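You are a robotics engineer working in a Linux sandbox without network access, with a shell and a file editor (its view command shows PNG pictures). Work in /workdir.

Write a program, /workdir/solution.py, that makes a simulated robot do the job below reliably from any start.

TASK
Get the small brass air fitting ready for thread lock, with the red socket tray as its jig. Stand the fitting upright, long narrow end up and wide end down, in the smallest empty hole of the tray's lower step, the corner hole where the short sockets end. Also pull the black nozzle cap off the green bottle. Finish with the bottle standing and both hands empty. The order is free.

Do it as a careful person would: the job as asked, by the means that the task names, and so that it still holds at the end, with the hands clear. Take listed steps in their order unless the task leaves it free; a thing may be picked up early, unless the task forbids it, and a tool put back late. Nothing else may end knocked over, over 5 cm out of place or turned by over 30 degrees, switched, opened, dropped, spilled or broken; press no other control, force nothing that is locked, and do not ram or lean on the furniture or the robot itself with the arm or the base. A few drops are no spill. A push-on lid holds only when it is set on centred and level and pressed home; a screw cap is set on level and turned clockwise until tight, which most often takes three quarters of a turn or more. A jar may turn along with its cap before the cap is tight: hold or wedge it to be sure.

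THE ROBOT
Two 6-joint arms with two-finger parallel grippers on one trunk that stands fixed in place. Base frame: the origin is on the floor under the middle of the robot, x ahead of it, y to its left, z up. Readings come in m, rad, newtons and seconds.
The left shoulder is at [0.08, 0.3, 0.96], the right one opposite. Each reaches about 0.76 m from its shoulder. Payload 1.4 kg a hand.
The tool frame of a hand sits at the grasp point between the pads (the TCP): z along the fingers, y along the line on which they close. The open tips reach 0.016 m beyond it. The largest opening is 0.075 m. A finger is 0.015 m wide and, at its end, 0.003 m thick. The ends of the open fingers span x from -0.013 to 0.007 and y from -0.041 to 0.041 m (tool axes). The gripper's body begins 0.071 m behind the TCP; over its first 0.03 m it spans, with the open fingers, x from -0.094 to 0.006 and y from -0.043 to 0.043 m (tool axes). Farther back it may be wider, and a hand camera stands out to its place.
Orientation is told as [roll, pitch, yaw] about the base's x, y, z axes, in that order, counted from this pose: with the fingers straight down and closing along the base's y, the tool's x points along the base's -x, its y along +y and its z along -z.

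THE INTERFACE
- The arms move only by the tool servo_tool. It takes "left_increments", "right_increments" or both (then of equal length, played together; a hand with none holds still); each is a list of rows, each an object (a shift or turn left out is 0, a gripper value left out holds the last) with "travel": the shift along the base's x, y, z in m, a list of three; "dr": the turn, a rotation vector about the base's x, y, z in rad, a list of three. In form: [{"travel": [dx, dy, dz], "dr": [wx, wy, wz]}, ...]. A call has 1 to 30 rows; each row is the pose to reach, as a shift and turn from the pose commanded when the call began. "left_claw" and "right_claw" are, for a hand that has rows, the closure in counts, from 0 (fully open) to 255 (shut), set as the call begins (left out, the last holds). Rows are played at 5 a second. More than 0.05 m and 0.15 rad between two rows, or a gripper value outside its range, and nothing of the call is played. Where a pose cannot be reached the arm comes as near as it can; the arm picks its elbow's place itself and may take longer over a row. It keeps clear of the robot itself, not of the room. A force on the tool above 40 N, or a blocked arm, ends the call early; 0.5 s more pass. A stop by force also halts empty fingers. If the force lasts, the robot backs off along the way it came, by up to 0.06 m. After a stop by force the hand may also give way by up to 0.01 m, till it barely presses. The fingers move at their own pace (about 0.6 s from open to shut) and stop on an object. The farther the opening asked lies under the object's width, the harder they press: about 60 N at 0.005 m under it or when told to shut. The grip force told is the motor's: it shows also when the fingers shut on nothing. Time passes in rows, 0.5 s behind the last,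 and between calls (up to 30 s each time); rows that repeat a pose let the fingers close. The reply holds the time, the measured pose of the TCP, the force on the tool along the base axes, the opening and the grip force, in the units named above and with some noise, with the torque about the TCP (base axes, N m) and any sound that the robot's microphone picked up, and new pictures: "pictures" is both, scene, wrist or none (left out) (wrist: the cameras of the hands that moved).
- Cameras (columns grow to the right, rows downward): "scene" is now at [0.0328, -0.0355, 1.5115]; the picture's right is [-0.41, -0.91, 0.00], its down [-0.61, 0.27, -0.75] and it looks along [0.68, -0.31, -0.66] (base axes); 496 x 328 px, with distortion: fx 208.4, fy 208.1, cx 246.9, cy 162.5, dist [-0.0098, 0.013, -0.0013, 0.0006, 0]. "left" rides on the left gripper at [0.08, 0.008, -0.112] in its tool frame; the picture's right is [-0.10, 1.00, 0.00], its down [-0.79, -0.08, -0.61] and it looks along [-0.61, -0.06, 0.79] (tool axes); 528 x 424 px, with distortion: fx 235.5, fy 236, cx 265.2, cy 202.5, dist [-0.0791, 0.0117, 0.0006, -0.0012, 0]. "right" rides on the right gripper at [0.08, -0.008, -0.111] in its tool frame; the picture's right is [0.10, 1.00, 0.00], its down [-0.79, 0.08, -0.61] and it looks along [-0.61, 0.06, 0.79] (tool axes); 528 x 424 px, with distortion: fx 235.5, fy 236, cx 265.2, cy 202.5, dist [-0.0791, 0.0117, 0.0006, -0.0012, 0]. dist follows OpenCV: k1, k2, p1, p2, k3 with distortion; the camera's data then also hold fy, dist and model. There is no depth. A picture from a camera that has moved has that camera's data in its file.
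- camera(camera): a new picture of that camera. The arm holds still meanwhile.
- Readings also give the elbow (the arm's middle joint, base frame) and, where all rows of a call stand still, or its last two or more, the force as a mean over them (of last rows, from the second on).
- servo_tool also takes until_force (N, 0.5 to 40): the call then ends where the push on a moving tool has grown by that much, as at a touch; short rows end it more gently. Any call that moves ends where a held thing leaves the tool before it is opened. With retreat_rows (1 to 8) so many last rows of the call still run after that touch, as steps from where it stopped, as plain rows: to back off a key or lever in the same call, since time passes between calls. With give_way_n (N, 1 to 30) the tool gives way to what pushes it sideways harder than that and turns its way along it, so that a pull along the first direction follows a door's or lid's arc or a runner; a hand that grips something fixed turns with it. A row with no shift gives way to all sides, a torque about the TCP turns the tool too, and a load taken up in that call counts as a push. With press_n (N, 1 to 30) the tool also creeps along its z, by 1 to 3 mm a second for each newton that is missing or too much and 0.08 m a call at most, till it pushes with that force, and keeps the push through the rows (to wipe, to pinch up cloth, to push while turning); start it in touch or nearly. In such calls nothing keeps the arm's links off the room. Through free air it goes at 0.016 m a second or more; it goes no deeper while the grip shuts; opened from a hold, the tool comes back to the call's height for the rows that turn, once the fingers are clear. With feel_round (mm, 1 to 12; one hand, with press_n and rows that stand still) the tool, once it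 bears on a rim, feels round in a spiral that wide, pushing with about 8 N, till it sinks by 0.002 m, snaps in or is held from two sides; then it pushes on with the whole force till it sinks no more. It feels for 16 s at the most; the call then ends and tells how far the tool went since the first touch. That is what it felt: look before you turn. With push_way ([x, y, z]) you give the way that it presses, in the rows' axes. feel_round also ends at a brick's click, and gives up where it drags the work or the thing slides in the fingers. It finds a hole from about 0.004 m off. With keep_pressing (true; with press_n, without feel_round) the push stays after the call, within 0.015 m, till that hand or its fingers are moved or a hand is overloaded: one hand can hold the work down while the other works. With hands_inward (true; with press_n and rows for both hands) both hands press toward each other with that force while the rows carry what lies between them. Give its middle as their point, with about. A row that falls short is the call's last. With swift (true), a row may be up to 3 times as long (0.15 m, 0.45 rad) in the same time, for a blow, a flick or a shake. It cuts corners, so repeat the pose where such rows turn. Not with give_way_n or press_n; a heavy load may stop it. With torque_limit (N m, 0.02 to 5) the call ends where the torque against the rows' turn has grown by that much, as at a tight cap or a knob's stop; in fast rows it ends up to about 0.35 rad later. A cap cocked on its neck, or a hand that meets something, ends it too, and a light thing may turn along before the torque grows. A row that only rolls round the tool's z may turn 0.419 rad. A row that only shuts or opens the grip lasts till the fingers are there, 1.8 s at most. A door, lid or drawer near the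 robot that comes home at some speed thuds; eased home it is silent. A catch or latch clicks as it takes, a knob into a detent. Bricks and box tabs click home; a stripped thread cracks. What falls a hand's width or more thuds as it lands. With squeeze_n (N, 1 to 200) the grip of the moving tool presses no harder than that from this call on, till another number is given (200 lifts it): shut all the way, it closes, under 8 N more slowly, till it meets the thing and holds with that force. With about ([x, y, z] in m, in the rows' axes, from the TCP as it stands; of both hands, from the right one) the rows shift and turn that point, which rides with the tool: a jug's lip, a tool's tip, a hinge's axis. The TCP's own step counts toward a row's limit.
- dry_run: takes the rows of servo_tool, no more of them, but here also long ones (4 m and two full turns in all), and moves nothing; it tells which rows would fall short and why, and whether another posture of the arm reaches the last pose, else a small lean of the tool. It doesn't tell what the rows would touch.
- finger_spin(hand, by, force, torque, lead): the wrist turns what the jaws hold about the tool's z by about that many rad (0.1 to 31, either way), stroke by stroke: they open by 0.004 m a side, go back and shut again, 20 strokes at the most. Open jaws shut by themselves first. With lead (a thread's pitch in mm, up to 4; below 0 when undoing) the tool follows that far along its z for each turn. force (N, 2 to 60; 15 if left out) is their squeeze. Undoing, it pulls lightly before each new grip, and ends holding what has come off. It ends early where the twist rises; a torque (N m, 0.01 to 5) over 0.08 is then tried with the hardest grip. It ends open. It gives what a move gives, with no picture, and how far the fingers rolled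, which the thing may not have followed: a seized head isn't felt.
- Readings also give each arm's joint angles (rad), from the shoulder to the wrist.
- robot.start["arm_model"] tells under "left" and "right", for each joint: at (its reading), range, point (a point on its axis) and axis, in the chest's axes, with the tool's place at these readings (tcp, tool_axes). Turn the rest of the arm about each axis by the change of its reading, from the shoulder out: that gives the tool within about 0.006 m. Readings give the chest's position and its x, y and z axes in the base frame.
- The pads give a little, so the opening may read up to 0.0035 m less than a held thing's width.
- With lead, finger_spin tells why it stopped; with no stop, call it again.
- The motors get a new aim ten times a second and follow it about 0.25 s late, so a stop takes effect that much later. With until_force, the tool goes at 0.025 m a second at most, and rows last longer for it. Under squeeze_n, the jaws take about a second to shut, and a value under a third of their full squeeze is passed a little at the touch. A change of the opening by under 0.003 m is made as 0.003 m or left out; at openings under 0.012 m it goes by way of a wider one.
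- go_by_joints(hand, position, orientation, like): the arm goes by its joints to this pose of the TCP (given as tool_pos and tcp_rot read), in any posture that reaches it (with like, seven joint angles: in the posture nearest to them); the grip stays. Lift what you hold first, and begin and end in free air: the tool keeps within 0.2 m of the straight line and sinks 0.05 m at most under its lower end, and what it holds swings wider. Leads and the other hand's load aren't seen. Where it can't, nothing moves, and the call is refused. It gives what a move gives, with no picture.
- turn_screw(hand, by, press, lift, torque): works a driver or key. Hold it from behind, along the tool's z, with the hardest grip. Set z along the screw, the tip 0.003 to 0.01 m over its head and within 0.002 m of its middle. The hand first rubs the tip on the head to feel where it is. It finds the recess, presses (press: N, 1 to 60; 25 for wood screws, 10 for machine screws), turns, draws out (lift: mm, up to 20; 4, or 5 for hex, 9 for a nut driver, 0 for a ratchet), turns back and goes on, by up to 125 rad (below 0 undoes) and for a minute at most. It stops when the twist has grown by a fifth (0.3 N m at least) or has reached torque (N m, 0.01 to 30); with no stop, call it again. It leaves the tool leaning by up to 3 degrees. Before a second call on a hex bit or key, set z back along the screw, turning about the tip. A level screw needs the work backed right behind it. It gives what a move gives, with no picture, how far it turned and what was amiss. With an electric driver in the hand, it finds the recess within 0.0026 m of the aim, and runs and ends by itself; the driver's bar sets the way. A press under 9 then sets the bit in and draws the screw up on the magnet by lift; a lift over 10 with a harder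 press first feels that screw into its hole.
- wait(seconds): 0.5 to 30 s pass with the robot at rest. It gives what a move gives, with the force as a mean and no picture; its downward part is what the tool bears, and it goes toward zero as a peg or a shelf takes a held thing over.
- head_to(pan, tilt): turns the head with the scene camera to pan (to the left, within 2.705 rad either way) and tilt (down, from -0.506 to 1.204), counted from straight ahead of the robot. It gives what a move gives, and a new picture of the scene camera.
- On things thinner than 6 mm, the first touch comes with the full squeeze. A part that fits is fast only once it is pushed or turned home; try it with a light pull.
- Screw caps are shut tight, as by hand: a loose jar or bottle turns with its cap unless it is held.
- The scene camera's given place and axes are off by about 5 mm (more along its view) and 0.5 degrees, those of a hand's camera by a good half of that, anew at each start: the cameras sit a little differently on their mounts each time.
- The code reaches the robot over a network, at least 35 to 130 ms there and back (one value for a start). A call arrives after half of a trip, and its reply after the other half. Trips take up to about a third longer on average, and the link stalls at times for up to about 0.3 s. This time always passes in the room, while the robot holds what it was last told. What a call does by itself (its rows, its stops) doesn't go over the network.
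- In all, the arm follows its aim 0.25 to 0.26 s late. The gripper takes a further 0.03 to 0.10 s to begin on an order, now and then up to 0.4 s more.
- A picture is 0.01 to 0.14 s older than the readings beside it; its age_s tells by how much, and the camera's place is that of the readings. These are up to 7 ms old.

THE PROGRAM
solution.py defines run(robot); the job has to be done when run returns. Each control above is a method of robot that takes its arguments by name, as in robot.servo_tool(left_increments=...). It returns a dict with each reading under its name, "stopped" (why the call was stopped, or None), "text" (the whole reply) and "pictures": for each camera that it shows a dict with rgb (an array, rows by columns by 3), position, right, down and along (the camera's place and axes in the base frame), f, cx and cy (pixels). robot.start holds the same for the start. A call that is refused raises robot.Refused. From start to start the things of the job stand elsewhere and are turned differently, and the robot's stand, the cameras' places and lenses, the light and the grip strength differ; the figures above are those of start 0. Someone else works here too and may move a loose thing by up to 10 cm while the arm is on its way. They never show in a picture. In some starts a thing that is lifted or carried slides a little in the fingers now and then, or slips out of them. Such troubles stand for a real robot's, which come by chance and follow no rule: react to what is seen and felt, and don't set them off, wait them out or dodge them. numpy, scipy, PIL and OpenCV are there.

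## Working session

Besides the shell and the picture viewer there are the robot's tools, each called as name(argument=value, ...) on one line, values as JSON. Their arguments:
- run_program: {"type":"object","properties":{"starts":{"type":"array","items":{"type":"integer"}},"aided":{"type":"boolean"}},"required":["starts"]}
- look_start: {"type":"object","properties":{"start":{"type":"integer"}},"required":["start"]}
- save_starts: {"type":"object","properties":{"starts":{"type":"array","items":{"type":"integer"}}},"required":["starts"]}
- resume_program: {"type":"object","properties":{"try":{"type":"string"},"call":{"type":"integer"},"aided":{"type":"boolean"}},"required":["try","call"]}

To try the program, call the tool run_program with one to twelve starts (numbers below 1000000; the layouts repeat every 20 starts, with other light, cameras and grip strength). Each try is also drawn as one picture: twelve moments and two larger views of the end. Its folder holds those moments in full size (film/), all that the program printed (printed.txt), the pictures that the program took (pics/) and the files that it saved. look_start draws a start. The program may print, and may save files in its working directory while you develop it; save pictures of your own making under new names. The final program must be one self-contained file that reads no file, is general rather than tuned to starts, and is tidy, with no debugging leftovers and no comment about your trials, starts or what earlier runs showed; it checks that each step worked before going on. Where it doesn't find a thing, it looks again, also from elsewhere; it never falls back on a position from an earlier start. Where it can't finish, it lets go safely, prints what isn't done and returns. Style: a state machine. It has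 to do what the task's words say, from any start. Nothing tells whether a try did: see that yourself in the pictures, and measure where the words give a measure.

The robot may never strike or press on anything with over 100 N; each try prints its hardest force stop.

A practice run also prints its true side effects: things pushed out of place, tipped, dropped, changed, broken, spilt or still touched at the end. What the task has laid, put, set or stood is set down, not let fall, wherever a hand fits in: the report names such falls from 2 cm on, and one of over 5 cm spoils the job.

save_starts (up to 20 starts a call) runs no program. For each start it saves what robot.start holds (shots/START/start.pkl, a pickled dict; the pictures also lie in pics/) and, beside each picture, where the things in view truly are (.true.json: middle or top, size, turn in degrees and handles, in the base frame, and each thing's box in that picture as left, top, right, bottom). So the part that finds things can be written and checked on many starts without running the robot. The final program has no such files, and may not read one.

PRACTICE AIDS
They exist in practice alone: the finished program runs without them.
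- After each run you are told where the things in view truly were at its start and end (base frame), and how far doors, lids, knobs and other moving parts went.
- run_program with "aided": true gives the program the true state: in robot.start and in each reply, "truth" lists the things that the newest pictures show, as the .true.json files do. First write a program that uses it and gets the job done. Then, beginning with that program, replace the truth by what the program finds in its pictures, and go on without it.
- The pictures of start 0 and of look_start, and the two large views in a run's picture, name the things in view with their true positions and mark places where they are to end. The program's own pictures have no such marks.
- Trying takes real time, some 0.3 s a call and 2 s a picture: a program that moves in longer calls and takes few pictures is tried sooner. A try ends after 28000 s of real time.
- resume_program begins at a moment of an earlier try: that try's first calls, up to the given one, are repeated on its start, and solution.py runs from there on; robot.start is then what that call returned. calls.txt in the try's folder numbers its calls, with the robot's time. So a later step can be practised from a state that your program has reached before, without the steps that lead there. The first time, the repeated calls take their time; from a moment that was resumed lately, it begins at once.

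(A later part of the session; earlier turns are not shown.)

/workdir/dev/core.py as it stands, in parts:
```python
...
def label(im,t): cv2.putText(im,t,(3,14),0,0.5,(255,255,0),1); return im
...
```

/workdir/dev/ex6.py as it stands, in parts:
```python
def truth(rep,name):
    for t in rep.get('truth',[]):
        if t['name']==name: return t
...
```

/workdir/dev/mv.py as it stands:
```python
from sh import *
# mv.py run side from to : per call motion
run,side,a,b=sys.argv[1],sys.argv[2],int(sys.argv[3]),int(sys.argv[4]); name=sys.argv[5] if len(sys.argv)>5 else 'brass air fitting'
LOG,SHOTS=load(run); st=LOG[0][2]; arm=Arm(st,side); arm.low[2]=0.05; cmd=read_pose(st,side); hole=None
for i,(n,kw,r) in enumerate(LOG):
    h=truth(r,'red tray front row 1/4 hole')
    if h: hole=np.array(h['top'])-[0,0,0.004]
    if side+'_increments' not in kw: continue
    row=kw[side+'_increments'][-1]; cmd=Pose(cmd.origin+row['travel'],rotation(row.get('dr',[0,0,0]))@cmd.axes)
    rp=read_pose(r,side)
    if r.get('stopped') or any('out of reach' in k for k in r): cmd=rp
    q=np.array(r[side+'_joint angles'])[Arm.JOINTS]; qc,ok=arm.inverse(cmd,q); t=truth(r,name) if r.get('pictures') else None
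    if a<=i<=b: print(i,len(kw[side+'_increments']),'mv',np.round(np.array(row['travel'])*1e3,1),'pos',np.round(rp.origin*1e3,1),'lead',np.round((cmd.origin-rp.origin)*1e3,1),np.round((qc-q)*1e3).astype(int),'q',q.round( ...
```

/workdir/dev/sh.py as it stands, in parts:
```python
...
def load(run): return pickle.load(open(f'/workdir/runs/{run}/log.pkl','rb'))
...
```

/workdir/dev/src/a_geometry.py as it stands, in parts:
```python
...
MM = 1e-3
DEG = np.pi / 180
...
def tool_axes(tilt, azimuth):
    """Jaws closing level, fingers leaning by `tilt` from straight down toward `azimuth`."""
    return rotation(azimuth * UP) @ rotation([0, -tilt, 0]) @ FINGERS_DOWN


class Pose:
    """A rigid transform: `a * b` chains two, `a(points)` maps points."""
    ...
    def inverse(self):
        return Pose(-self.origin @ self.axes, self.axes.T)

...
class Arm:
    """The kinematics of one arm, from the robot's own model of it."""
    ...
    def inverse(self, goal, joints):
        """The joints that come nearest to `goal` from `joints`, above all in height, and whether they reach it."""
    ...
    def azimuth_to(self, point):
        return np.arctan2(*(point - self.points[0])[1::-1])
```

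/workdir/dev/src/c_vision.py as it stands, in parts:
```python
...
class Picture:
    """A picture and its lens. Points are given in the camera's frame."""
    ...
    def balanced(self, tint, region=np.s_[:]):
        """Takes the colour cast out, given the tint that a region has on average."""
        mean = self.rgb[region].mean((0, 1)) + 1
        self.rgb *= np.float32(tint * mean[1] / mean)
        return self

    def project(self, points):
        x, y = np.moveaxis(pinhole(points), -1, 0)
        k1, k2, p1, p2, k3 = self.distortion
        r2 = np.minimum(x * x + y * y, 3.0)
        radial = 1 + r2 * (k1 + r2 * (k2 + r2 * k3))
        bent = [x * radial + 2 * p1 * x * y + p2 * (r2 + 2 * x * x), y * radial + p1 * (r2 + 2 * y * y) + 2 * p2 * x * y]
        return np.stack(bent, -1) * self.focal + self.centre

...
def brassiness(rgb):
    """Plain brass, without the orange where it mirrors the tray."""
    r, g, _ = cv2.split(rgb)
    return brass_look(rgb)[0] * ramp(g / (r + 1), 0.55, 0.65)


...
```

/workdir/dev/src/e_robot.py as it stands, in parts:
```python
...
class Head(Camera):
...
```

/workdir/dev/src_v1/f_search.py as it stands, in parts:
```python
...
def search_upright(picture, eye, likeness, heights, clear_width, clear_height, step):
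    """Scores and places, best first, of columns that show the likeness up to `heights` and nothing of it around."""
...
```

View /workdir/pics/m.png

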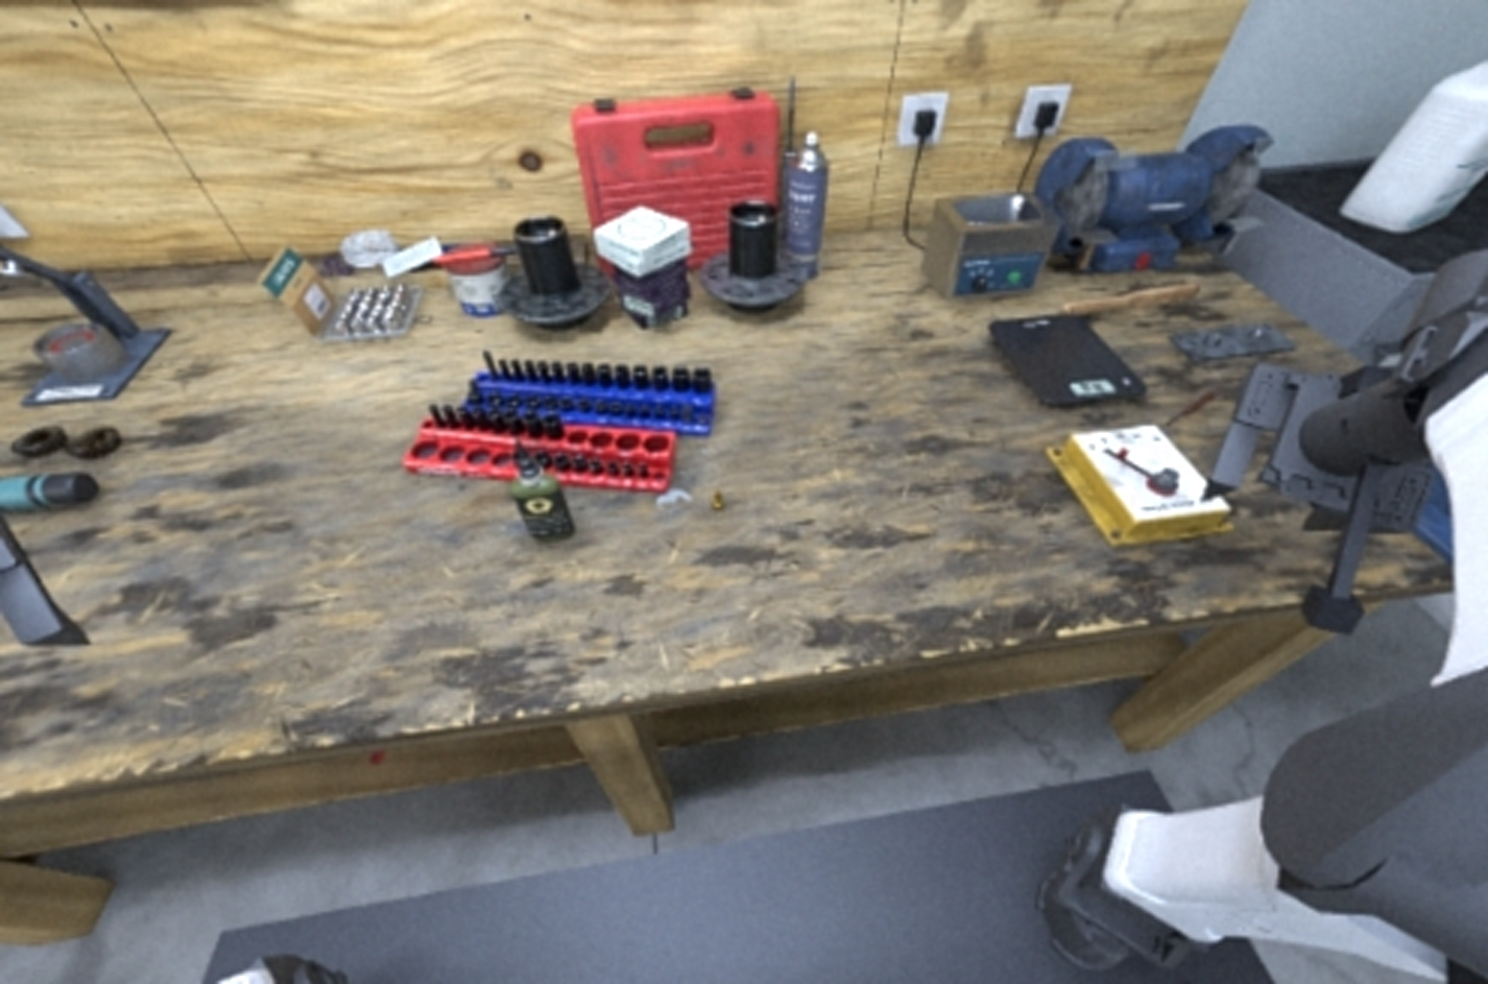

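View /workdir/pics/m2.png

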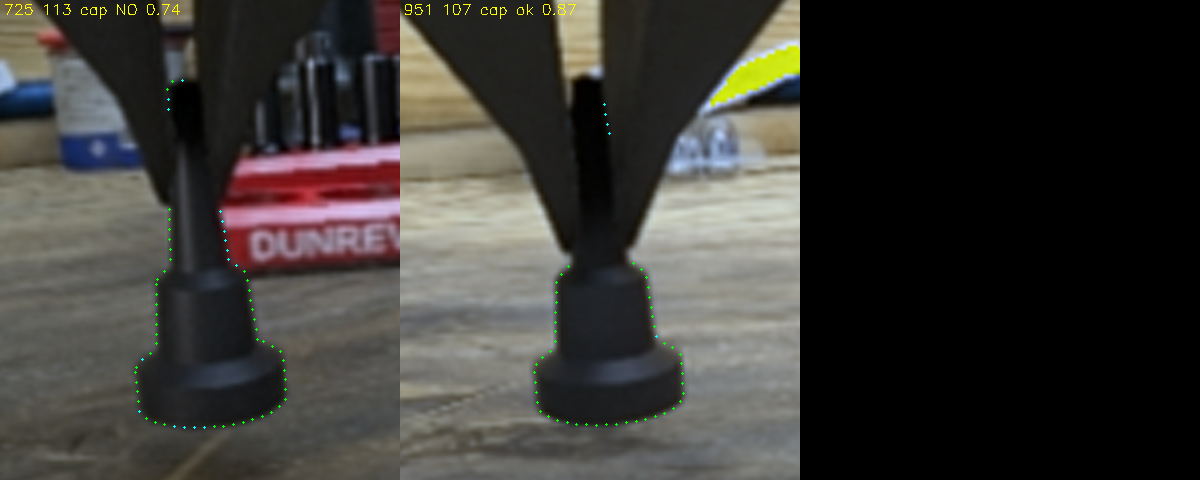

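```bash
cd /workdir/dev; python3 mv.py 013_start725 left 90 120 "nozzle cap" | cut -c1-200; python3 - <<'E'
from sh import *
import os
for d in sorted(glob.glob('../runs/01[13]_*')):
    run=os.path.basename(d); LOG,SH=load(run); out=[]
    for side in ('left','right'):
        prev=None
        for i,(n,k,r) in enumerate(LOG):
            if side+'_opening' not in r: continue
            w=r[side+'_opening']
            if prev and prev<0.012 and abs(w-prev)>0.00045 and side+'_claw' not in k: out.append((side[0],i,round(prev*1e3,1),round(w*1e3,1)))
            prev=w
    for name in ('brass air fitting','thread lock bottle'):
        prev=None
        for i,(n,k,r) in enumerate(LOG):
            t=truth(r,name)
            if t:
                if prev is not None and np.linalg.norm(np.array(t['centre'])-prev)>0.012 and abs(t['centre'][2]-prev[2])<0.002 and prev[2] in (0.913,0.975): out.append((name[:5],i,prev.tolist(),t['centre']))
                prev=np.array(t['centre'])
    if out: print(run,out)
E
```

```text
90 1 mv [ 1.8 -0.4  0.9] pos [ 454.1   89.7 1064. ] lead [ 0.2 -0.9 -0.2] [-1  3 -2  0 -5 -1] q [ 0.32  0.14  1.56  0.65  0.99 -0.51] F [0.8, -0.4, 1.3] w 0.023 
91 1 mv [0. 0. 0.] pos [ 454.1   89.7 1063.9] lead [ 0.2 -0.9 -0.1] [-1  3 -2  0 -5 -1] q  F [-0.1, -0.8, 0.4] w 0.023 (array([-177.,  263.,  140.]), 0)
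92 5 mv [0. 0. 0.] pos [ 454.2   89.4 1064. ] lead [ 0.1 -0.6 -0.2] [-2  3 -2  0 -8 -1] q  F [0.5, -0.2, 1.1] w 0.0058 
94 1 mv [0. 0. 4.] pos [ 454.    89.8 1064. ] lead [ 0.3 -1.   3.8] [ -1   4 -18  13  -8  -1] q  F [-3.3, 0.1, -3.7] w 0.0058 
96 1 mv [ 0.2 -0.4  4. ] pos [ 452.7   88.9 1064.6] lead [ 1.8 -0.5  7.2] [ -3   3 -26  11  -7  -2] q  F [0.0, -0.1, -3.1] w 0.0056 
98 1 mv [1.5 0.5 4. ] pos [ 453.7   90.4 1064.5] lead [ 2.3 -1.5 11.3] [ -2  -4 -27   4  -9   0] q  F [-5.3, 0.7, -5.8] w 0.0058 
100 1 mv [ 0.5 -1.   4. ] pos [ 453.    89.  1064.8] lead [ 3.5 -1.1 15. ] [ -3  -7 -30  -3  -9   4] q  F [-7.5, 1.0, -10.4] w 0.0056 
102 1 mv [1.2 0.4 4. ] pos [ 453.6   89.5 1064.8] lead [ 4.1 -1.2 19. ] [ -5 -10 -35  -4 -13   3] q  F [-8.1, 2.3, -10.8] w 0.0056 
104 1 mv [ 0.6 -0.1  4. ] pos [ 454.    90.2 1065. ] lead [ 4.3 -2.  22.8] [ -4 -14 -41  -7 -13   7] q  F [-5.0, 1.5, -9.8] w 0.0056 
105 1 mv [ 0.2 -0.8  4. ] pos [ 455.8   89.6 1079.3] lead [ 2.7 -2.2 12.5] [ -2 -11 -12 -19 -12   3] q  F [-1.6, 0.7, -3.3] w 0.0066 
106 4 mv [-4.3  2.  24.2] pos [ 455.3   88.7 1110.5] lead [-1.1  0.7  5.5] [ -3  -2 -15  10 -11   0] q  F [-1.2, 0.3, -2.5] w 0.0046 
108 1 mv [0. 0. 0.] pos [ 455.3   88.7 1110.8] lead [-1.1  0.7  5.2] [ -3  -2 -15  10 -11   0] q  F [-0.5, 0.5, -3.0] w 0.0046 (array([-178.,  265.,  178.]), 2)
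109 4 mv [-23.6  44.1   0. ] pos [ 433.6  131.6 1114.5] lead [-3.   1.9  1.5] [ -7  -9   4   8 -14  -9] q  F [4.7, -1.8, 3.0] w 0.0046 
110 10 mv [134.   66.6  -3.6] pos [ 563.1  199.1 1116.6] lead [ 1.6  1.  -4.2] [-3  9 -3  2  2  6] q  F [-4.9, 0.8, -4.2] w 0.0045 
111 1 mv [0. 0. 0.] pos [ 563.1  199.1 1116.6] lead [ 1.6  1.  -4.2] [-3  9 -1  2  2  6] q  F [-5.8, 1.3, -3.3] w 0.0045 (array([-70., 374., 184.]), 3)
112 11 mv [   2.3    1.8 -147.6] pos [567.8 200.2 971.3] lead [-0.9  1.8 -6.5] [-3  8 10 -9  2  2] q  F [0.0, 0.3, 2.3] w 0.0045 
113 1 mv [0. 0. 0.] pos [567.7 200.3 971.2] lead [-0.8  1.7 -6.4] [-3  8 10 -9  2  2] q  F [0.9, 0.1, 2.0] w 0.0045 (array([-65., 375.,  39.]), 2)
114 2 mv [ 0.  -0.  -4.9] pos [567.4 200.7 964.6] lead [-0.5  1.3 -4.8] [-3  9  2  2  1  1] q  F [-1.5, -0.5, 2.8] w 0.0045 
115 2 mv [-0.   0.  -4.9] pos [567.1 200.2 960.8] lead [-0.2  1.8 -5.9] [-3 12  0  2  1  2] q  F [0.4, -0.8, 1.4] w 0.0045 
116 2 mv [-0.1  0.  -4.9] pos [567.2 200.8 957.3] lead [-0.4  1.2 -7.4] [-3 15  0  0 -1  1] q  F [-5.2, -0.2, -1.0] w 0.0045 
117 2 mv [-0.1  0.  -5. ] pos [567.3 199.8 956.8] lead [ -0.6   2.2 -11.8] [-4 22  0  3 -1 -1] q  F [-5.7, -0.2, 1.7] w 0.0045 
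118 2 mv [-0.2  0.  -4.9] pos [568.6 200.2 956.8] lead [ -2.    1.8 -16.8] [-3 30  0 10 -1  1] q  F [-2.3, 0.9, 2.9] w 0.0045 
119 2 mv [-0.2  0.  -4.9] pos [570.5 200.2 956.4] lead [ -4.2   1.9 -21.3] [-3 33  2 17 -1  1] q  F [-5.1, 1.8, 3.8] w 0.0045 
120 2 mv [-0.3  0.  -4.9] pos [572.6 200.  956.1] lead [ -6.5   2.1 -25.9] [-3 38  5 24  1  1] q [0.18 0.36 1.76 0.08 1.54 0.02] F [-6.1, 0.8, 3.9] w 0.0045 
011_start13 [('l', 117, 6.1, 5.4)]
011_start5 [('l', 193, 6.4, 5.3)]
011_start6 [('r', 310, 6.0, 5.3)]
011_start7 [('threa', 132, [0.522, 0.165, 0.975], [0.501, 0.182, 0.976])]
011_start9 [('r', 136, 6.2, 5.7)]
013_start1074 [('l', 126, 6.7, 5.2)]
013_start1216 [('l', 90, 7.0, 5.5)]
013_start233 [('l', 105, 6.3, 5.6)]
013_start586 [('r', 102, 6.5, 5.6)]
013_start602 [('l', 85, 6.4, 5.8)]
013_start725 [('l', 105, 5.6, 6.6), ('l', 106, 6.6, 4.6)]
013_start951 [('l', 96, 6.1, 5.4)]
```

```bash
cd /workdir/dev; cat > h2.py <<'E'
from core import *
H=pickle.load(open('/tmp/H.pkl','rb'))
def specks(likeness, most):
    labels = ndimage.label(likeness > 0.25)[0]
    return likeness * (np.bincount(labels.ravel()) <= most)[labels]
for run,p,eye,c in H:
    pic=Picture(p).balanced(Head.ROOM_TINT); e=Pose(*eye); b=brassiness(pic.rgb)
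    lab=ndimage.label(b>.25)[0]; px=np.int32(pic.project(e.inverse()(c)).round()); l=lab[px[1]-2:px[1]+3,px[0]-2:px[0]+3].max()
    R=search_upright(pic,e,specks(b,(pic.focal[0]*.03/(e.origin[2]-.9))**2),np.arange(3,24,5)*MM,16*MM,45*MM,2.5*MM)[:3]
    print(run,(lab==l).sum(),[(round(float(s),2),int(np.linalg.norm(q-c[:2])*1e3)) for s,q in R])
E
python3 h2.py
```

```text
011_start0 16 [(0.77, 3), (0.17, 301), (0.15, 429)]
011_start1 15 [(0.7, 2), (0.13, 343), (0.11, 311)]
011_start12 15 [(0.81, 6), (0.33, 496), (0.29, 329)]
011_start13 1 [(0.64, 8), (0.44, 819), (0.38, 550)]
011_start2 17 [(0.67, 6), (0.24, 829), (0.23, 588)]
011_start3 19 [(0.74, 6), (0.22, 171)]
011_start4 11 [(0.72, 9)]
011_start5 17 [(0.7, 4), (0.26, 491), (0.21, 272)]
011_start6 22 [(0.84, 8), (0.17, 237), (0.15, 198)]
011_start7 21 [(0.85, 3), (0.33, 225)]
011_start8 8 [(0.77, 6), (0.2, 341), (0.15, 436)]
011_start9 15 [(0.69, 8), (0.33, 407), (0.11, 415)]
013_start1074 17 [(0.56, 5)]
013_start112 26 [(0.85, 6)]
013_start1195 24 [(0.79, 6), (0.12, 973)]
013_start1216 16 [(0.79, 10), (0.46, 446), (0.38, 341)]
013_start233 9 [(0.51, 5), (0.37, 627), (0.29, 576)]
013_start344 27 [(0.79, 9), (0.16, 288)]
013_start467 6 [(0.42, 7), (0.11, 228)]
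013_start586 11 [(0.48, 4)]
013_start602 26 [(0.82, 6), (0.39, 360), (0.3, 293)]
013_start725 17 [(0.78, 4), (0.35, 490), (0.27, 342)]
013_start849 20 [(0.84, 6), (0.19, 890)]
013_start951 16 [(0.61, 3), (0.14, 509), (0.11, 343)]
```

```bash
cd /workdir/dev; python3 - <<'E'
from core import *
st=pickle.load(open('../runs/011_start12/log.pkl','rb'))[0][0][2]; a=Arm(st,'right')
for z in (1.09,1.11,1.13):
  for x,y in ((.31,-.51),(.31,-.3),(.33,-.25),(.33,-.05),(.38,-.25),(.42,-.25),(.45,-.05),(.55,-.2),(.62,-.2),(.68,-.17)):
    p=np.array([x,y,z]); ok=[t for t in range(0,80) if (lambda r:r[1] and r[0][2]>.6)(a.inverse(Pose(p,tool_axes(t*DEG,a.azimuth_to(p))),a.rest))]
    print(f'({x},{y}):{ok[0] if ok else None}-{ok[-1] if ok else None}',end=' ')
  print(z)
E
```

```text
(0.31,-0.51):18-79 (0.31,-0.3):18-79 (0.33,-0.25):18-79 (0.33,-0.05):21-79 (0.38,-0.25):18-79 (0.42,-0.25):20-79 (0.45,-0.05):31-79 (0.55,-0.2):38-79 (0.62,-0.2):50-79 (0.68,-0.17):62-79 1.09
(0.31,-0.51):23-79 (0.31,-0.3):22-79 (0.33,-0.25):22-79 (0.33,-0.05):24-79 (0.38,-0.25):22-79 (0.42,-0.25):24-79 (0.45,-0.05):35-79 (0.55,-0.2):41-79 (0.62,-0.2):53-79 (0.68,-0.17):65-79 1.11
(0.31,-0.51):27-79 (0.31,-0.3):27-79 (0.33,-0.25):26-79 (0.33,-0.05):28-79 (0.38,-0.25):26-79 (0.42,-0.25):28-79 (0.45,-0.05):39-79 (0.55,-0.2):45-79 (0.62,-0.2):56-79 (0.68,-0.17):68-79 1.13
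```

```bash
cd /workdir; ls dev dev/src; wc -l dev/src/*; cat dev/build.sh; cat dev/ed.py; cat dev/src/h_job.py
```

```text
dev:
ba.py
ba2.pkl
ba2.py
ba3.py
base.py
bl.py
bl2.py
build.sh
cam.py
clear.py
clear2.py
core.py
det1.py
devjob.py
devlog.py
ed.py
ex1.py
ex2.py
ex3.py
ex4.py
ex5.py
ex6.py
ex7.py
ex8.py
ex9.py
fing.py
fing2.py
fing3.py
fing4.py
h2.py
hand.py
heads.py
iktest.py
jfit.py
jr.py
lay.py
lib.py
meta.pkl
mont.py
mv.py
off1.py
off_003_start10.pkl
off_006_start3.pkl
plot.py
prof.py
pull1.py
reach.py
sh.py
shapefit.py
show.py
side.py
sil_003_start10_right.npy
sil_006_start3_left.npy
sil_006_start3_right.npy
src
src_v0
src_v1
stiff.py
summ.py
tc.pkl
tc2.pkl
tc3.pkl
tc4.pkl
tc5.pkl
traycal.py
traycal2.py
traycal3.py
traycal4.py
v1.py

dev/src:
a_geometry.py
b_shapes.py
c_vision.py
d_filter.py
e_robot.py
f_search.py
g_scene.py
h_job.py
  153 dev/src/a_geometry.py
   94 dev/src/b_shapes.py
  178 dev/src/c_vision.py
  174 dev/src/d_filter.py
  202 dev/src/e_robot.py
   46 dev/src/f_search.py
  167 dev/src/g_scene.py
  336 dev/src/h_job.py
 1350 total
#!/bin/bash
# build.sh [extra dev files...]
cd /workdir/dev; cat src/*.py "$@" > ../solution.py; python3 -m py_compile ../solution.py && rm -rf ../__pycache__
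def sub(p,a,b,new):
    p='/workdir/dev/src/'+p; s=open(p).read(); i=s.index(a); j=s.index(b,i+1) if b else len(s); open(p,'w').write(s[:i]+new+s[j:])
def rep(p,a,b):
    p='/workdir/dev/src/'+p; s=open(p).read(); assert a in s,(p,a); open(p,'w').write(s.replace(a,b))
# ---------------------------------------------------------------- the job

class State(Enum):
    FIND_FITTING = auto()
    REACH_FITTING = auto()
    GRIP_FITTING = auto()
    CARRY_FITTING = auto()
    INSERT_FITTING = auto()
    PUT_FITTING_BACK = auto()
    RELEASE_FITTING = auto()
    CHECK_FITTING = auto()
    FIND_BOTTLE = auto()
    PLAN_HANDS = auto()
    HOLD_BOTTLE = auto()
    NIP_CAP = auto()
    PULL_CAP = auto()
    SET_CAP_DOWN = auto()
    RELEASE_BOTTLE = auto()
    CHECK_BOTTLE = auto()
    DONE = auto()


class Job(Scene):
    """The state machine. Each state is the method of its name, which returns the next state."""

    MOST_SEARCHES = 6
    AIMS_BEYOND = np.array([0, 2, -2, 4, -4]) * MM
    PINCH = np.array([-1, 0, 10.5]) * MM
    PINCH_OPENING = 30 * MM
    NIP = np.array([-1, 0, 8]) * MM
    NIP_OPENING, NIP_TILT = 23 * MM, 50 * DEG
    HOLD_Z, HOLD_TILT, HOLD_SHORT = 80 * MM, 74 * DEG, 3 * MM

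    def __init__(self, robot):
        super().__init__(robot)
        self.visits = Counter()
        self.open_goals = {"fitting": "the fitting does not stand in the hole", "cap": "the cap is not off the bottle",
                           "bottle": "the bottle was not seen standing"}
        self.tilt = self.pick_azimuth = self.place_azimuth = self.pick_place = None
        self.holder = self.puller = self.hold_azimuth = self.pull_azimuth = None

    def run(self):
        state = State.FIND_FITTING
        while state is not State.DONE:
            self.visits[state] += 1
            state = getattr(self, state.name.lower())()
        self.park()
        print("Not done: " + "; ".join(self.open_goals.values()) + "." if self.open_goals else "Done.")

    def finds(self, spot, state):
        """Every failed step leads back to a search. Later ones begin with other views, and their number is limited."""
        return self.visits[state] <= self.MOST_SEARCHES and self.search(spot, skip=max(self.visits[state] - 3, 0))

    def standing(self, thing, foot, axes):
        """The tool's pose, near these axes, that has the held thing upright with its foot at this point."""
        axis = axes @ thing.in_hand.axes[:, 2]
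        righting = rotation(unit(np.cross(axis, UP)) * np.arccos(np.clip(axis @ UP, -1, 1)))
        return placing(thing.in_hand.origin, foot, righting @ axes)

    def set_down(self, thing, place, axes):
        """Lowers a held thing till the soft arm lightly leans it on the bench, and lets go."""
        hand = thing.holder
        hand.go(self.standing(thing, place + 14 * MM * UP, axes), pace=15 * MM)
        self.sees_held(thing)
        hand.hoist(thing.in_hand.origin, BENCH_Z - 1.5 * MM)
        hand.relax()
        hand.set_jaws(35 * MM)
        thing.pass_to(None)
        hand.shift(45 * MM * UP, pace=10 * MM, rest=0)

    # -------- the fitting

    def pinching(self, azimuth, tilt, above=0.0, back=0.0):
        target = self.fitting.pose(FITTING_GRIP) + above * UP - back * heading(azimuth)
        return placing(self.PINCH, target, tool_axes(tilt, azimuth))

    def over_hole(self, height, back=0.0):
        foot = self.tray.pose.origin + height * UP - back * heading(self.place_azimuth)
        return self.standing(self.fitting, foot, tool_axes(self.tilt, self.place_azimuth))

    def toward_fitting(self):
        return self.right.arm.azimuth_to(self.fitting.pose.origin)

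    def find_fitting(self):
        return State.REACH_FITTING if self.finds(self.spot_fitting, State.FIND_FITTING) else State.FIND_BOTTLE

    def reach_fitting(self):
        hand = self.right

        def overview(azimuth):
            return [self.pinching(azimuth, 33 * DEG, 0.11, 0.06)]

        for _ in range(3):
            azimuth = self.best_approach(hand, overview, FULL_OPENING, self.bottle.bulk(), self.toward_fitting())
            hand.go(*overview(azimuth), rest=2)
            picture = self.picture(hand)
            if self.accept(self.match_fitting(hand, picture), 0.7):
                break
            if not self.spot_fitting(hand, picture):
                return State.FIND_FITTING
        self.plan_fitting(self.toward_fitting())
        for above, tilt in ((60 * MM, self.tilt - 8 * DEG), (25 * MM, self.tilt)):
            hand.go(self.pinching(self.pick_azimuth, tilt, above), rest=2, opening=self.PINCH_OPENING)
            if not self.accept(self.match_fitting(hand, self.picture(hand)), 0.7):
                return State.FIND_FITTING
        return State.GRIP_FITTING

    def plan_fitting(self, radial):
        """The fitting stays upright, so one tilt has to serve at both ends: the steepest that leaves the elbow bent."""
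        def at_hole(azimuth):
            return [placing(self.PINCH, self.tray.pose(50 * MM * UP), tool_axes(self.tilt, azimuth))]

        def at_fitting(azimuth):
            return [self.pinching(azimuth, self.tilt, above) for above in (0, 30 * MM)]

        hand, facing = self.right, self.tray.yaw + 20 * DEG
        for self.tilt in np.arange(35, 54) * DEG:
            if all(hand.reaches(pose, 0.75) for pose in at_hole(facing) + at_fitting(radial)):
                break
        self.pick_azimuth = self.best_approach(hand, at_fitting, self.PINCH_OPENING, self.bottle.bulk(), radial)
        self.place_azimuth = self.best_approach(hand, at_hole, 16 * MM, self.bottle.bulk(), facing)

    def grip_fitting(self):
        hand, fitting = self.right, self.fitting
        hand.go(self.pinching(self.pick_azimuth, self.tilt, 6 * MM), pace=6 * MM)
        for _ in range(4):
            hand.settle(self.pinching(self.pick_azimuth, self.tilt), 0.8 * MM, 1 * MM, self.PINCH)
            if not self.sees(hand, fitting, 0.6):
                return State.FIND_FITTING
            if np.linalg.norm(hand.pose(self.PINCH) - fitting.pose(FITTING_GRIP)) < 1.4 * MM:
                break
        hand.set_jaws(0)
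        if not 5 * MM < hand.opening < 12 * MM:
            hand.set_jaws(self.PINCH_OPENING)
            return State.FIND_FITTING
        self.pick_place, fitting.shape = fitting.pose.origin, FITTING_BASE
        fitting.pass_to(hand)
        fitting.loosen(np.array([0.2, 1, 0.2]) * MM, 1 * DEG)
        self.sees_held(fitting)
        hand.shift(26 * MM * UP, pace=10 * MM)
        return State.CARRY_FITTING if self.sees_held(fitting) else State.CHECK_FITTING

    def carry_fitting(self):
        self.right.go(self.over_hole(28 * MM, 35 * MM), pace=15 * MM)
        return State.INSERT_FITTING if self.sees_held(self.fitting) else State.CHECK_FITTING

    def insert_fitting(self):
        """The camera judges depth worst, so where the fitting meets the rim the next try aims nearer or farther."""
        hand, fitting = self.right, self.fitting
        for beyond in self.AIMS_BEYOND:
            hand.go(self.over_hole(27 * MM), pace=8 * MM)
            for _ in range(4):
                if not self.sees_held(fitting):
                    return State.CHECK_FITTING
                aim = self.tray.pose(HOLE_RIM_Z * UP) + beyond * heading(self.place_azimuth)
                if hand.line_up(fitting.in_hand.origin, aim, 0.5 * MM):
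                    break
            hand.hoist(fitting.in_hand.origin, BENCH_Z + HOLE_FLOOR_Z)
            self.picture(hand)
            if fitting.pose.origin[2] < BENCH_Z + HOLE_RIM_Z - 7 * MM:
                return State.RELEASE_FITTING
            hand.hoist(fitting.in_hand.origin, BENCH_Z + 27 * MM)
        return State.PUT_FITTING_BACK

    def put_fitting_back(self):
        self.right.go(self.over_hole(28 * MM, 35 * MM), pace=8 * MM)
        self.set_down(self.fitting, self.pick_place, tool_axes(self.tilt, self.pick_azimuth))
        return State.FIND_FITTING

    def release_fitting(self):
        self.right.relax()
        self.right.set_jaws(17 * MM)
        self.right.shift(30 * MM * UP - 10 * MM * heading(self.place_azimuth), pace=8 * MM)
        return State.CHECK_FITTING

    def check_fitting(self):
        """Seated, only the fitting's head shows, at a known height over the hole."""
        hand, fitting = self.right, self.fitting
        fitting.forget()
        hand.shift(15 * MM * UP, opening=self.PINCH_OPENING)
        for above, back in ((65 * MM, 10 * MM), (75 * MM, 40 * MM)):
            target = self.tray.pose(above * UP) - back * heading(self.place_azimuth)
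            hand.go(placing(self.PINCH, target, tool_axes(self.tilt, self.place_azimuth)), pace=15 * MM, rest=2)
            picture = self.picture(hand)
            fitting.shape = FITTING_HEAD
            fitting.put(self.tray.pose.shifted(HOLE_FLOOR_Z * UP), np.array([1, 1, 0.7]) * MM, np.array([2, 2, 0]) * DEG)
            if self.accept(self.match(hand, picture, fitting), 0.6):
                del self.open_goals["fitting"]
                return State.FIND_BOTTLE
            fitting.forget()
        return State.FIND_FITTING

    # -------- the bottle

    def viewing(self, azimuth):
        return Pose(self.bottle.pose.origin + 0.185 * UP - 0.14 * heading(azimuth), tool_axes(47 * DEG, azimuth))

    def holding(self, azimuth, back=0.0, above=0.0):
        place = self.bottle.pose.origin + (self.HOLD_Z + above) * UP - (self.HOLD_SHORT + back) * heading(azimuth)
        return Pose(place, tool_axes(self.HOLD_TILT, azimuth))

    def nipping(self, azimuth, back=0.0, above=0.0):
        target = self.bottle.pose(CAP_SEAT + CAP_GRIP) + above * UP - back * heading(azimuth)
        return placing(self.NIP, target, tool_axes(self.NIP_TILT, azimuth))

    def from_the_side(self, hand):
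        return hand.arm.azimuth_to(self.bottle.pose.origin) - self.outward(hand) * 20 * DEG

    def find_bottle(self):
        return State.PLAN_HANDS if self.finds(self.spot_bottle, State.FIND_BOTTLE) else State.DONE

    def plan_hands(self):
        """Both hands have a look. Then one is to hold the bottle and the other to pull, from far enough apart."""
        self.right.go(self.viewing(self.from_the_side(self.right)), rest=2)
        if not self.accept(self.match_bottle(self.right, self.picture(self.right), self.bottle.pose.origin)):
            return State.FIND_BOTTLE
        self.left.go(self.viewing(self.from_the_side(self.left)), rest=2)
        if not self.sees(self.left, self.bottle):
            return State.FIND_BOTTLE
        plans = []
        for holder, puller in (self.hands, self.hands[::-1]):
            holds = self.approaches(holder, lambda a: [self.holding(a), self.holding(a, 70 * MM, 20 * MM)], FULL_OPENING,
                                    self.tray.bulk() + self.fitting.bulk(), self.from_the_side(holder))
            pulls = self.approaches(puller, lambda a: [self.nipping(a), self.nipping(a, 0, 50 * MM)], self.NIP_OPENING,
                                    [], self.from_the_side(puller))
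            for hold, hold_cost in holds.items():
                askew = np.sin(2 * (hold - self.bottle.yaw)) ** 2
                for pull, pull_cost in pulls.items():
                    crowding = max(140 * DEG - abs(wrapped(hold - pull)), 0) / (20 * DEG)
                    plans.append((hold_cost + pull_cost + 0.4 * askew + crowding ** 2, holder, puller, hold, pull))
        if not plans:
            return State.FIND_BOTTLE
        _, self.holder, self.puller, self.hold_azimuth, self.pull_azimuth = min(plans, key=lambda plan: plan[0])
        return State.HOLD_BOTTLE

    def hold_bottle(self):
        hand, azimuth = self.holder, self.hold_azimuth
        self.puller.go(self.viewing(self.pull_azimuth), rest=2)
        if not self.sees(self.puller, self.bottle):
            return State.FIND_BOTTLE
        hand.go(self.viewing(azimuth), rest=0)
        for back, above, pace in ((90 * MM, 30 * MM, 25 * MM), (45 * MM, 8 * MM, 12 * MM)):
            hand.go(self.holding(azimuth, back, above), pace=pace, rest=2)
            if not self.sees(hand, self.bottle):
                return State.FIND_BOTTLE
        hand.go(self.holding(azimuth, 0, 3 * MM), pace=10 * MM)
        for _ in range(2):
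            hand.settle(self.holding(azimuth), 1 * MM, 2 * MM)
            if not self.sees(hand, self.bottle):
                return State.FIND_BOTTLE
        hand.set_jaws(0, rest=8, squeeze_n=30)
        self.bottle.loosen(np.array([2, 2, 0]) * MM, np.array([1, 1, 10]) * DEG)
        if hand.opening > 20 * MM and self.sees(hand, self.bottle):
            return State.NIP_CAP
        return State.RELEASE_BOTTLE

    def nip_cap(self):
        hand, azimuth = self.puller, self.pull_azimuth
        hand.go(self.nipping(azimuth, 45 * MM, 20 * MM), rest=2, opening=40 * MM)
        self.sees(hand, self.bottle)
        hand.go(self.nipping(azimuth, 22 * MM, 8 * MM), pace=8 * MM, rest=2, opening=self.NIP_OPENING)
        self.sees(hand, self.bottle)
        hand.settle(self.nipping(azimuth, 18 * MM, 5 * MM), 1.5 * MM, 3 * MM, self.NIP)
        hand.shift(self.nipping(azimuth)(self.NIP) - hand.pose(self.NIP), pace=5 * MM)
        hand.settle(self.nipping(azimuth), 1 * MM, 2 * MM, self.NIP)
        self.sees(hand, self.bottle)
        hand.settle(self.nipping(azimuth), 1 * MM, 2 * MM, self.NIP)
        hand.set_jaws(0, squeeze_n=200)
        if 1.5 * MM < hand.opening < 16 * MM:
            return State.PULL_CAP
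        return self.nip_failed()

    def nip_failed(self):
        self.puller.set_jaws(self.NIP_OPENING)
        return State.NIP_CAP if self.visits[State.NIP_CAP] % 2 else State.RELEASE_BOTTLE

    def pull_cap(self):
        """The puller draws up bit by bit while the holder keeps the bottle down on the bench."""
        holder, puller = self.holder, self.puller
        self.cap.put(self.bottle.pose.shifted(CAP_SEAT), np.full(3, 1 * MM), np.full(3, 1 * DEG))
        self.cap.pass_to(puller)
        nipped, held = puller.read_pose, holder.read_pose

        def parted():
            holder.read(puller.reply)
            return (puller.read_pose.origin - nipped.origin - holder.read_pose.origin + held.origin)[2] > 15 * MM

        for step in range(24):
            if step < 6:
                holder.lean(-1.5 * UP)
            puller.shift((nipped.origin - puller.read_pose.origin) * [1, 1, 0] + 4 * MM * UP, rest=0)
            if parted() or "pop" in str(puller.reply.get("heard")):
                puller.command(Pose(nipped.origin + 52 * MM * UP, puller.commanded.axes), pace=10 * MM)
                break
        holder.command(held, pace=15 * MM)
        if not self.nozzle_bare(puller, self.picture(puller)):
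            self.cap.forget()
            puller.command(nipped if puller.opening > 1.5 * MM else puller.read_pose, pace=10 * MM)
            return self.nip_failed()
        del self.open_goals["cap"]
        self.bottle.shape = BARE_BOTTLE
        return State.SET_CAP_DOWN if puller.opening > 1.5 * MM else State.RELEASE_BOTTLE

    def set_cap_down(self):
        """The cap goes on the free strip before the tray, on the puller's side of the bottle."""
        hand = self.puller
        along = self.tray.pose.inverse()(self.bottle.pose.origin)[1] + self.outward(hand) * 0.14
        place = self.tray.pose([-0.16, along, 0])

        def at_place(azimuth):
            return [self.standing(self.cap, place + z * UP, tool_axes(self.NIP_TILT, azimuth)) for z in (0, 0.16)]

        obstacles = self.bottle.bulk() + self.tray.bulk() + self.holder.solids()
        azimuth = self.best_approach(hand, at_place, 35 * MM, obstacles, hand.arm.azimuth_to(place))
        hand.shift(-50 * MM * heading(self.pull_azimuth), pace=15 * MM, rest=0)
        hand.go(at_place(azimuth)[1], pace=20 * MM)
        self.picture(hand)
        self.set_down(self.cap, place, tool_axes(self.NIP_TILT, azimuth))
        return State.RELEASE_BOTTLE

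    def release_bottle(self):
        hand = self.holder
        self.park(self.puller)
        hand.relax()
        hand.set_jaws(FULL_OPENING)
        hand.shift(-45 * MM * heading(self.hold_azimuth) + 15 * MM * UP, pace=8 * MM)
        return State.FIND_BOTTLE if "cap" in self.open_goals else State.CHECK_BOTTLE

    def check_bottle(self):
        if self.search(self.spot_bottle):
            del self.open_goals["bottle"]
        return State.DONE


def run(robot):
    Job(robot).run()
```

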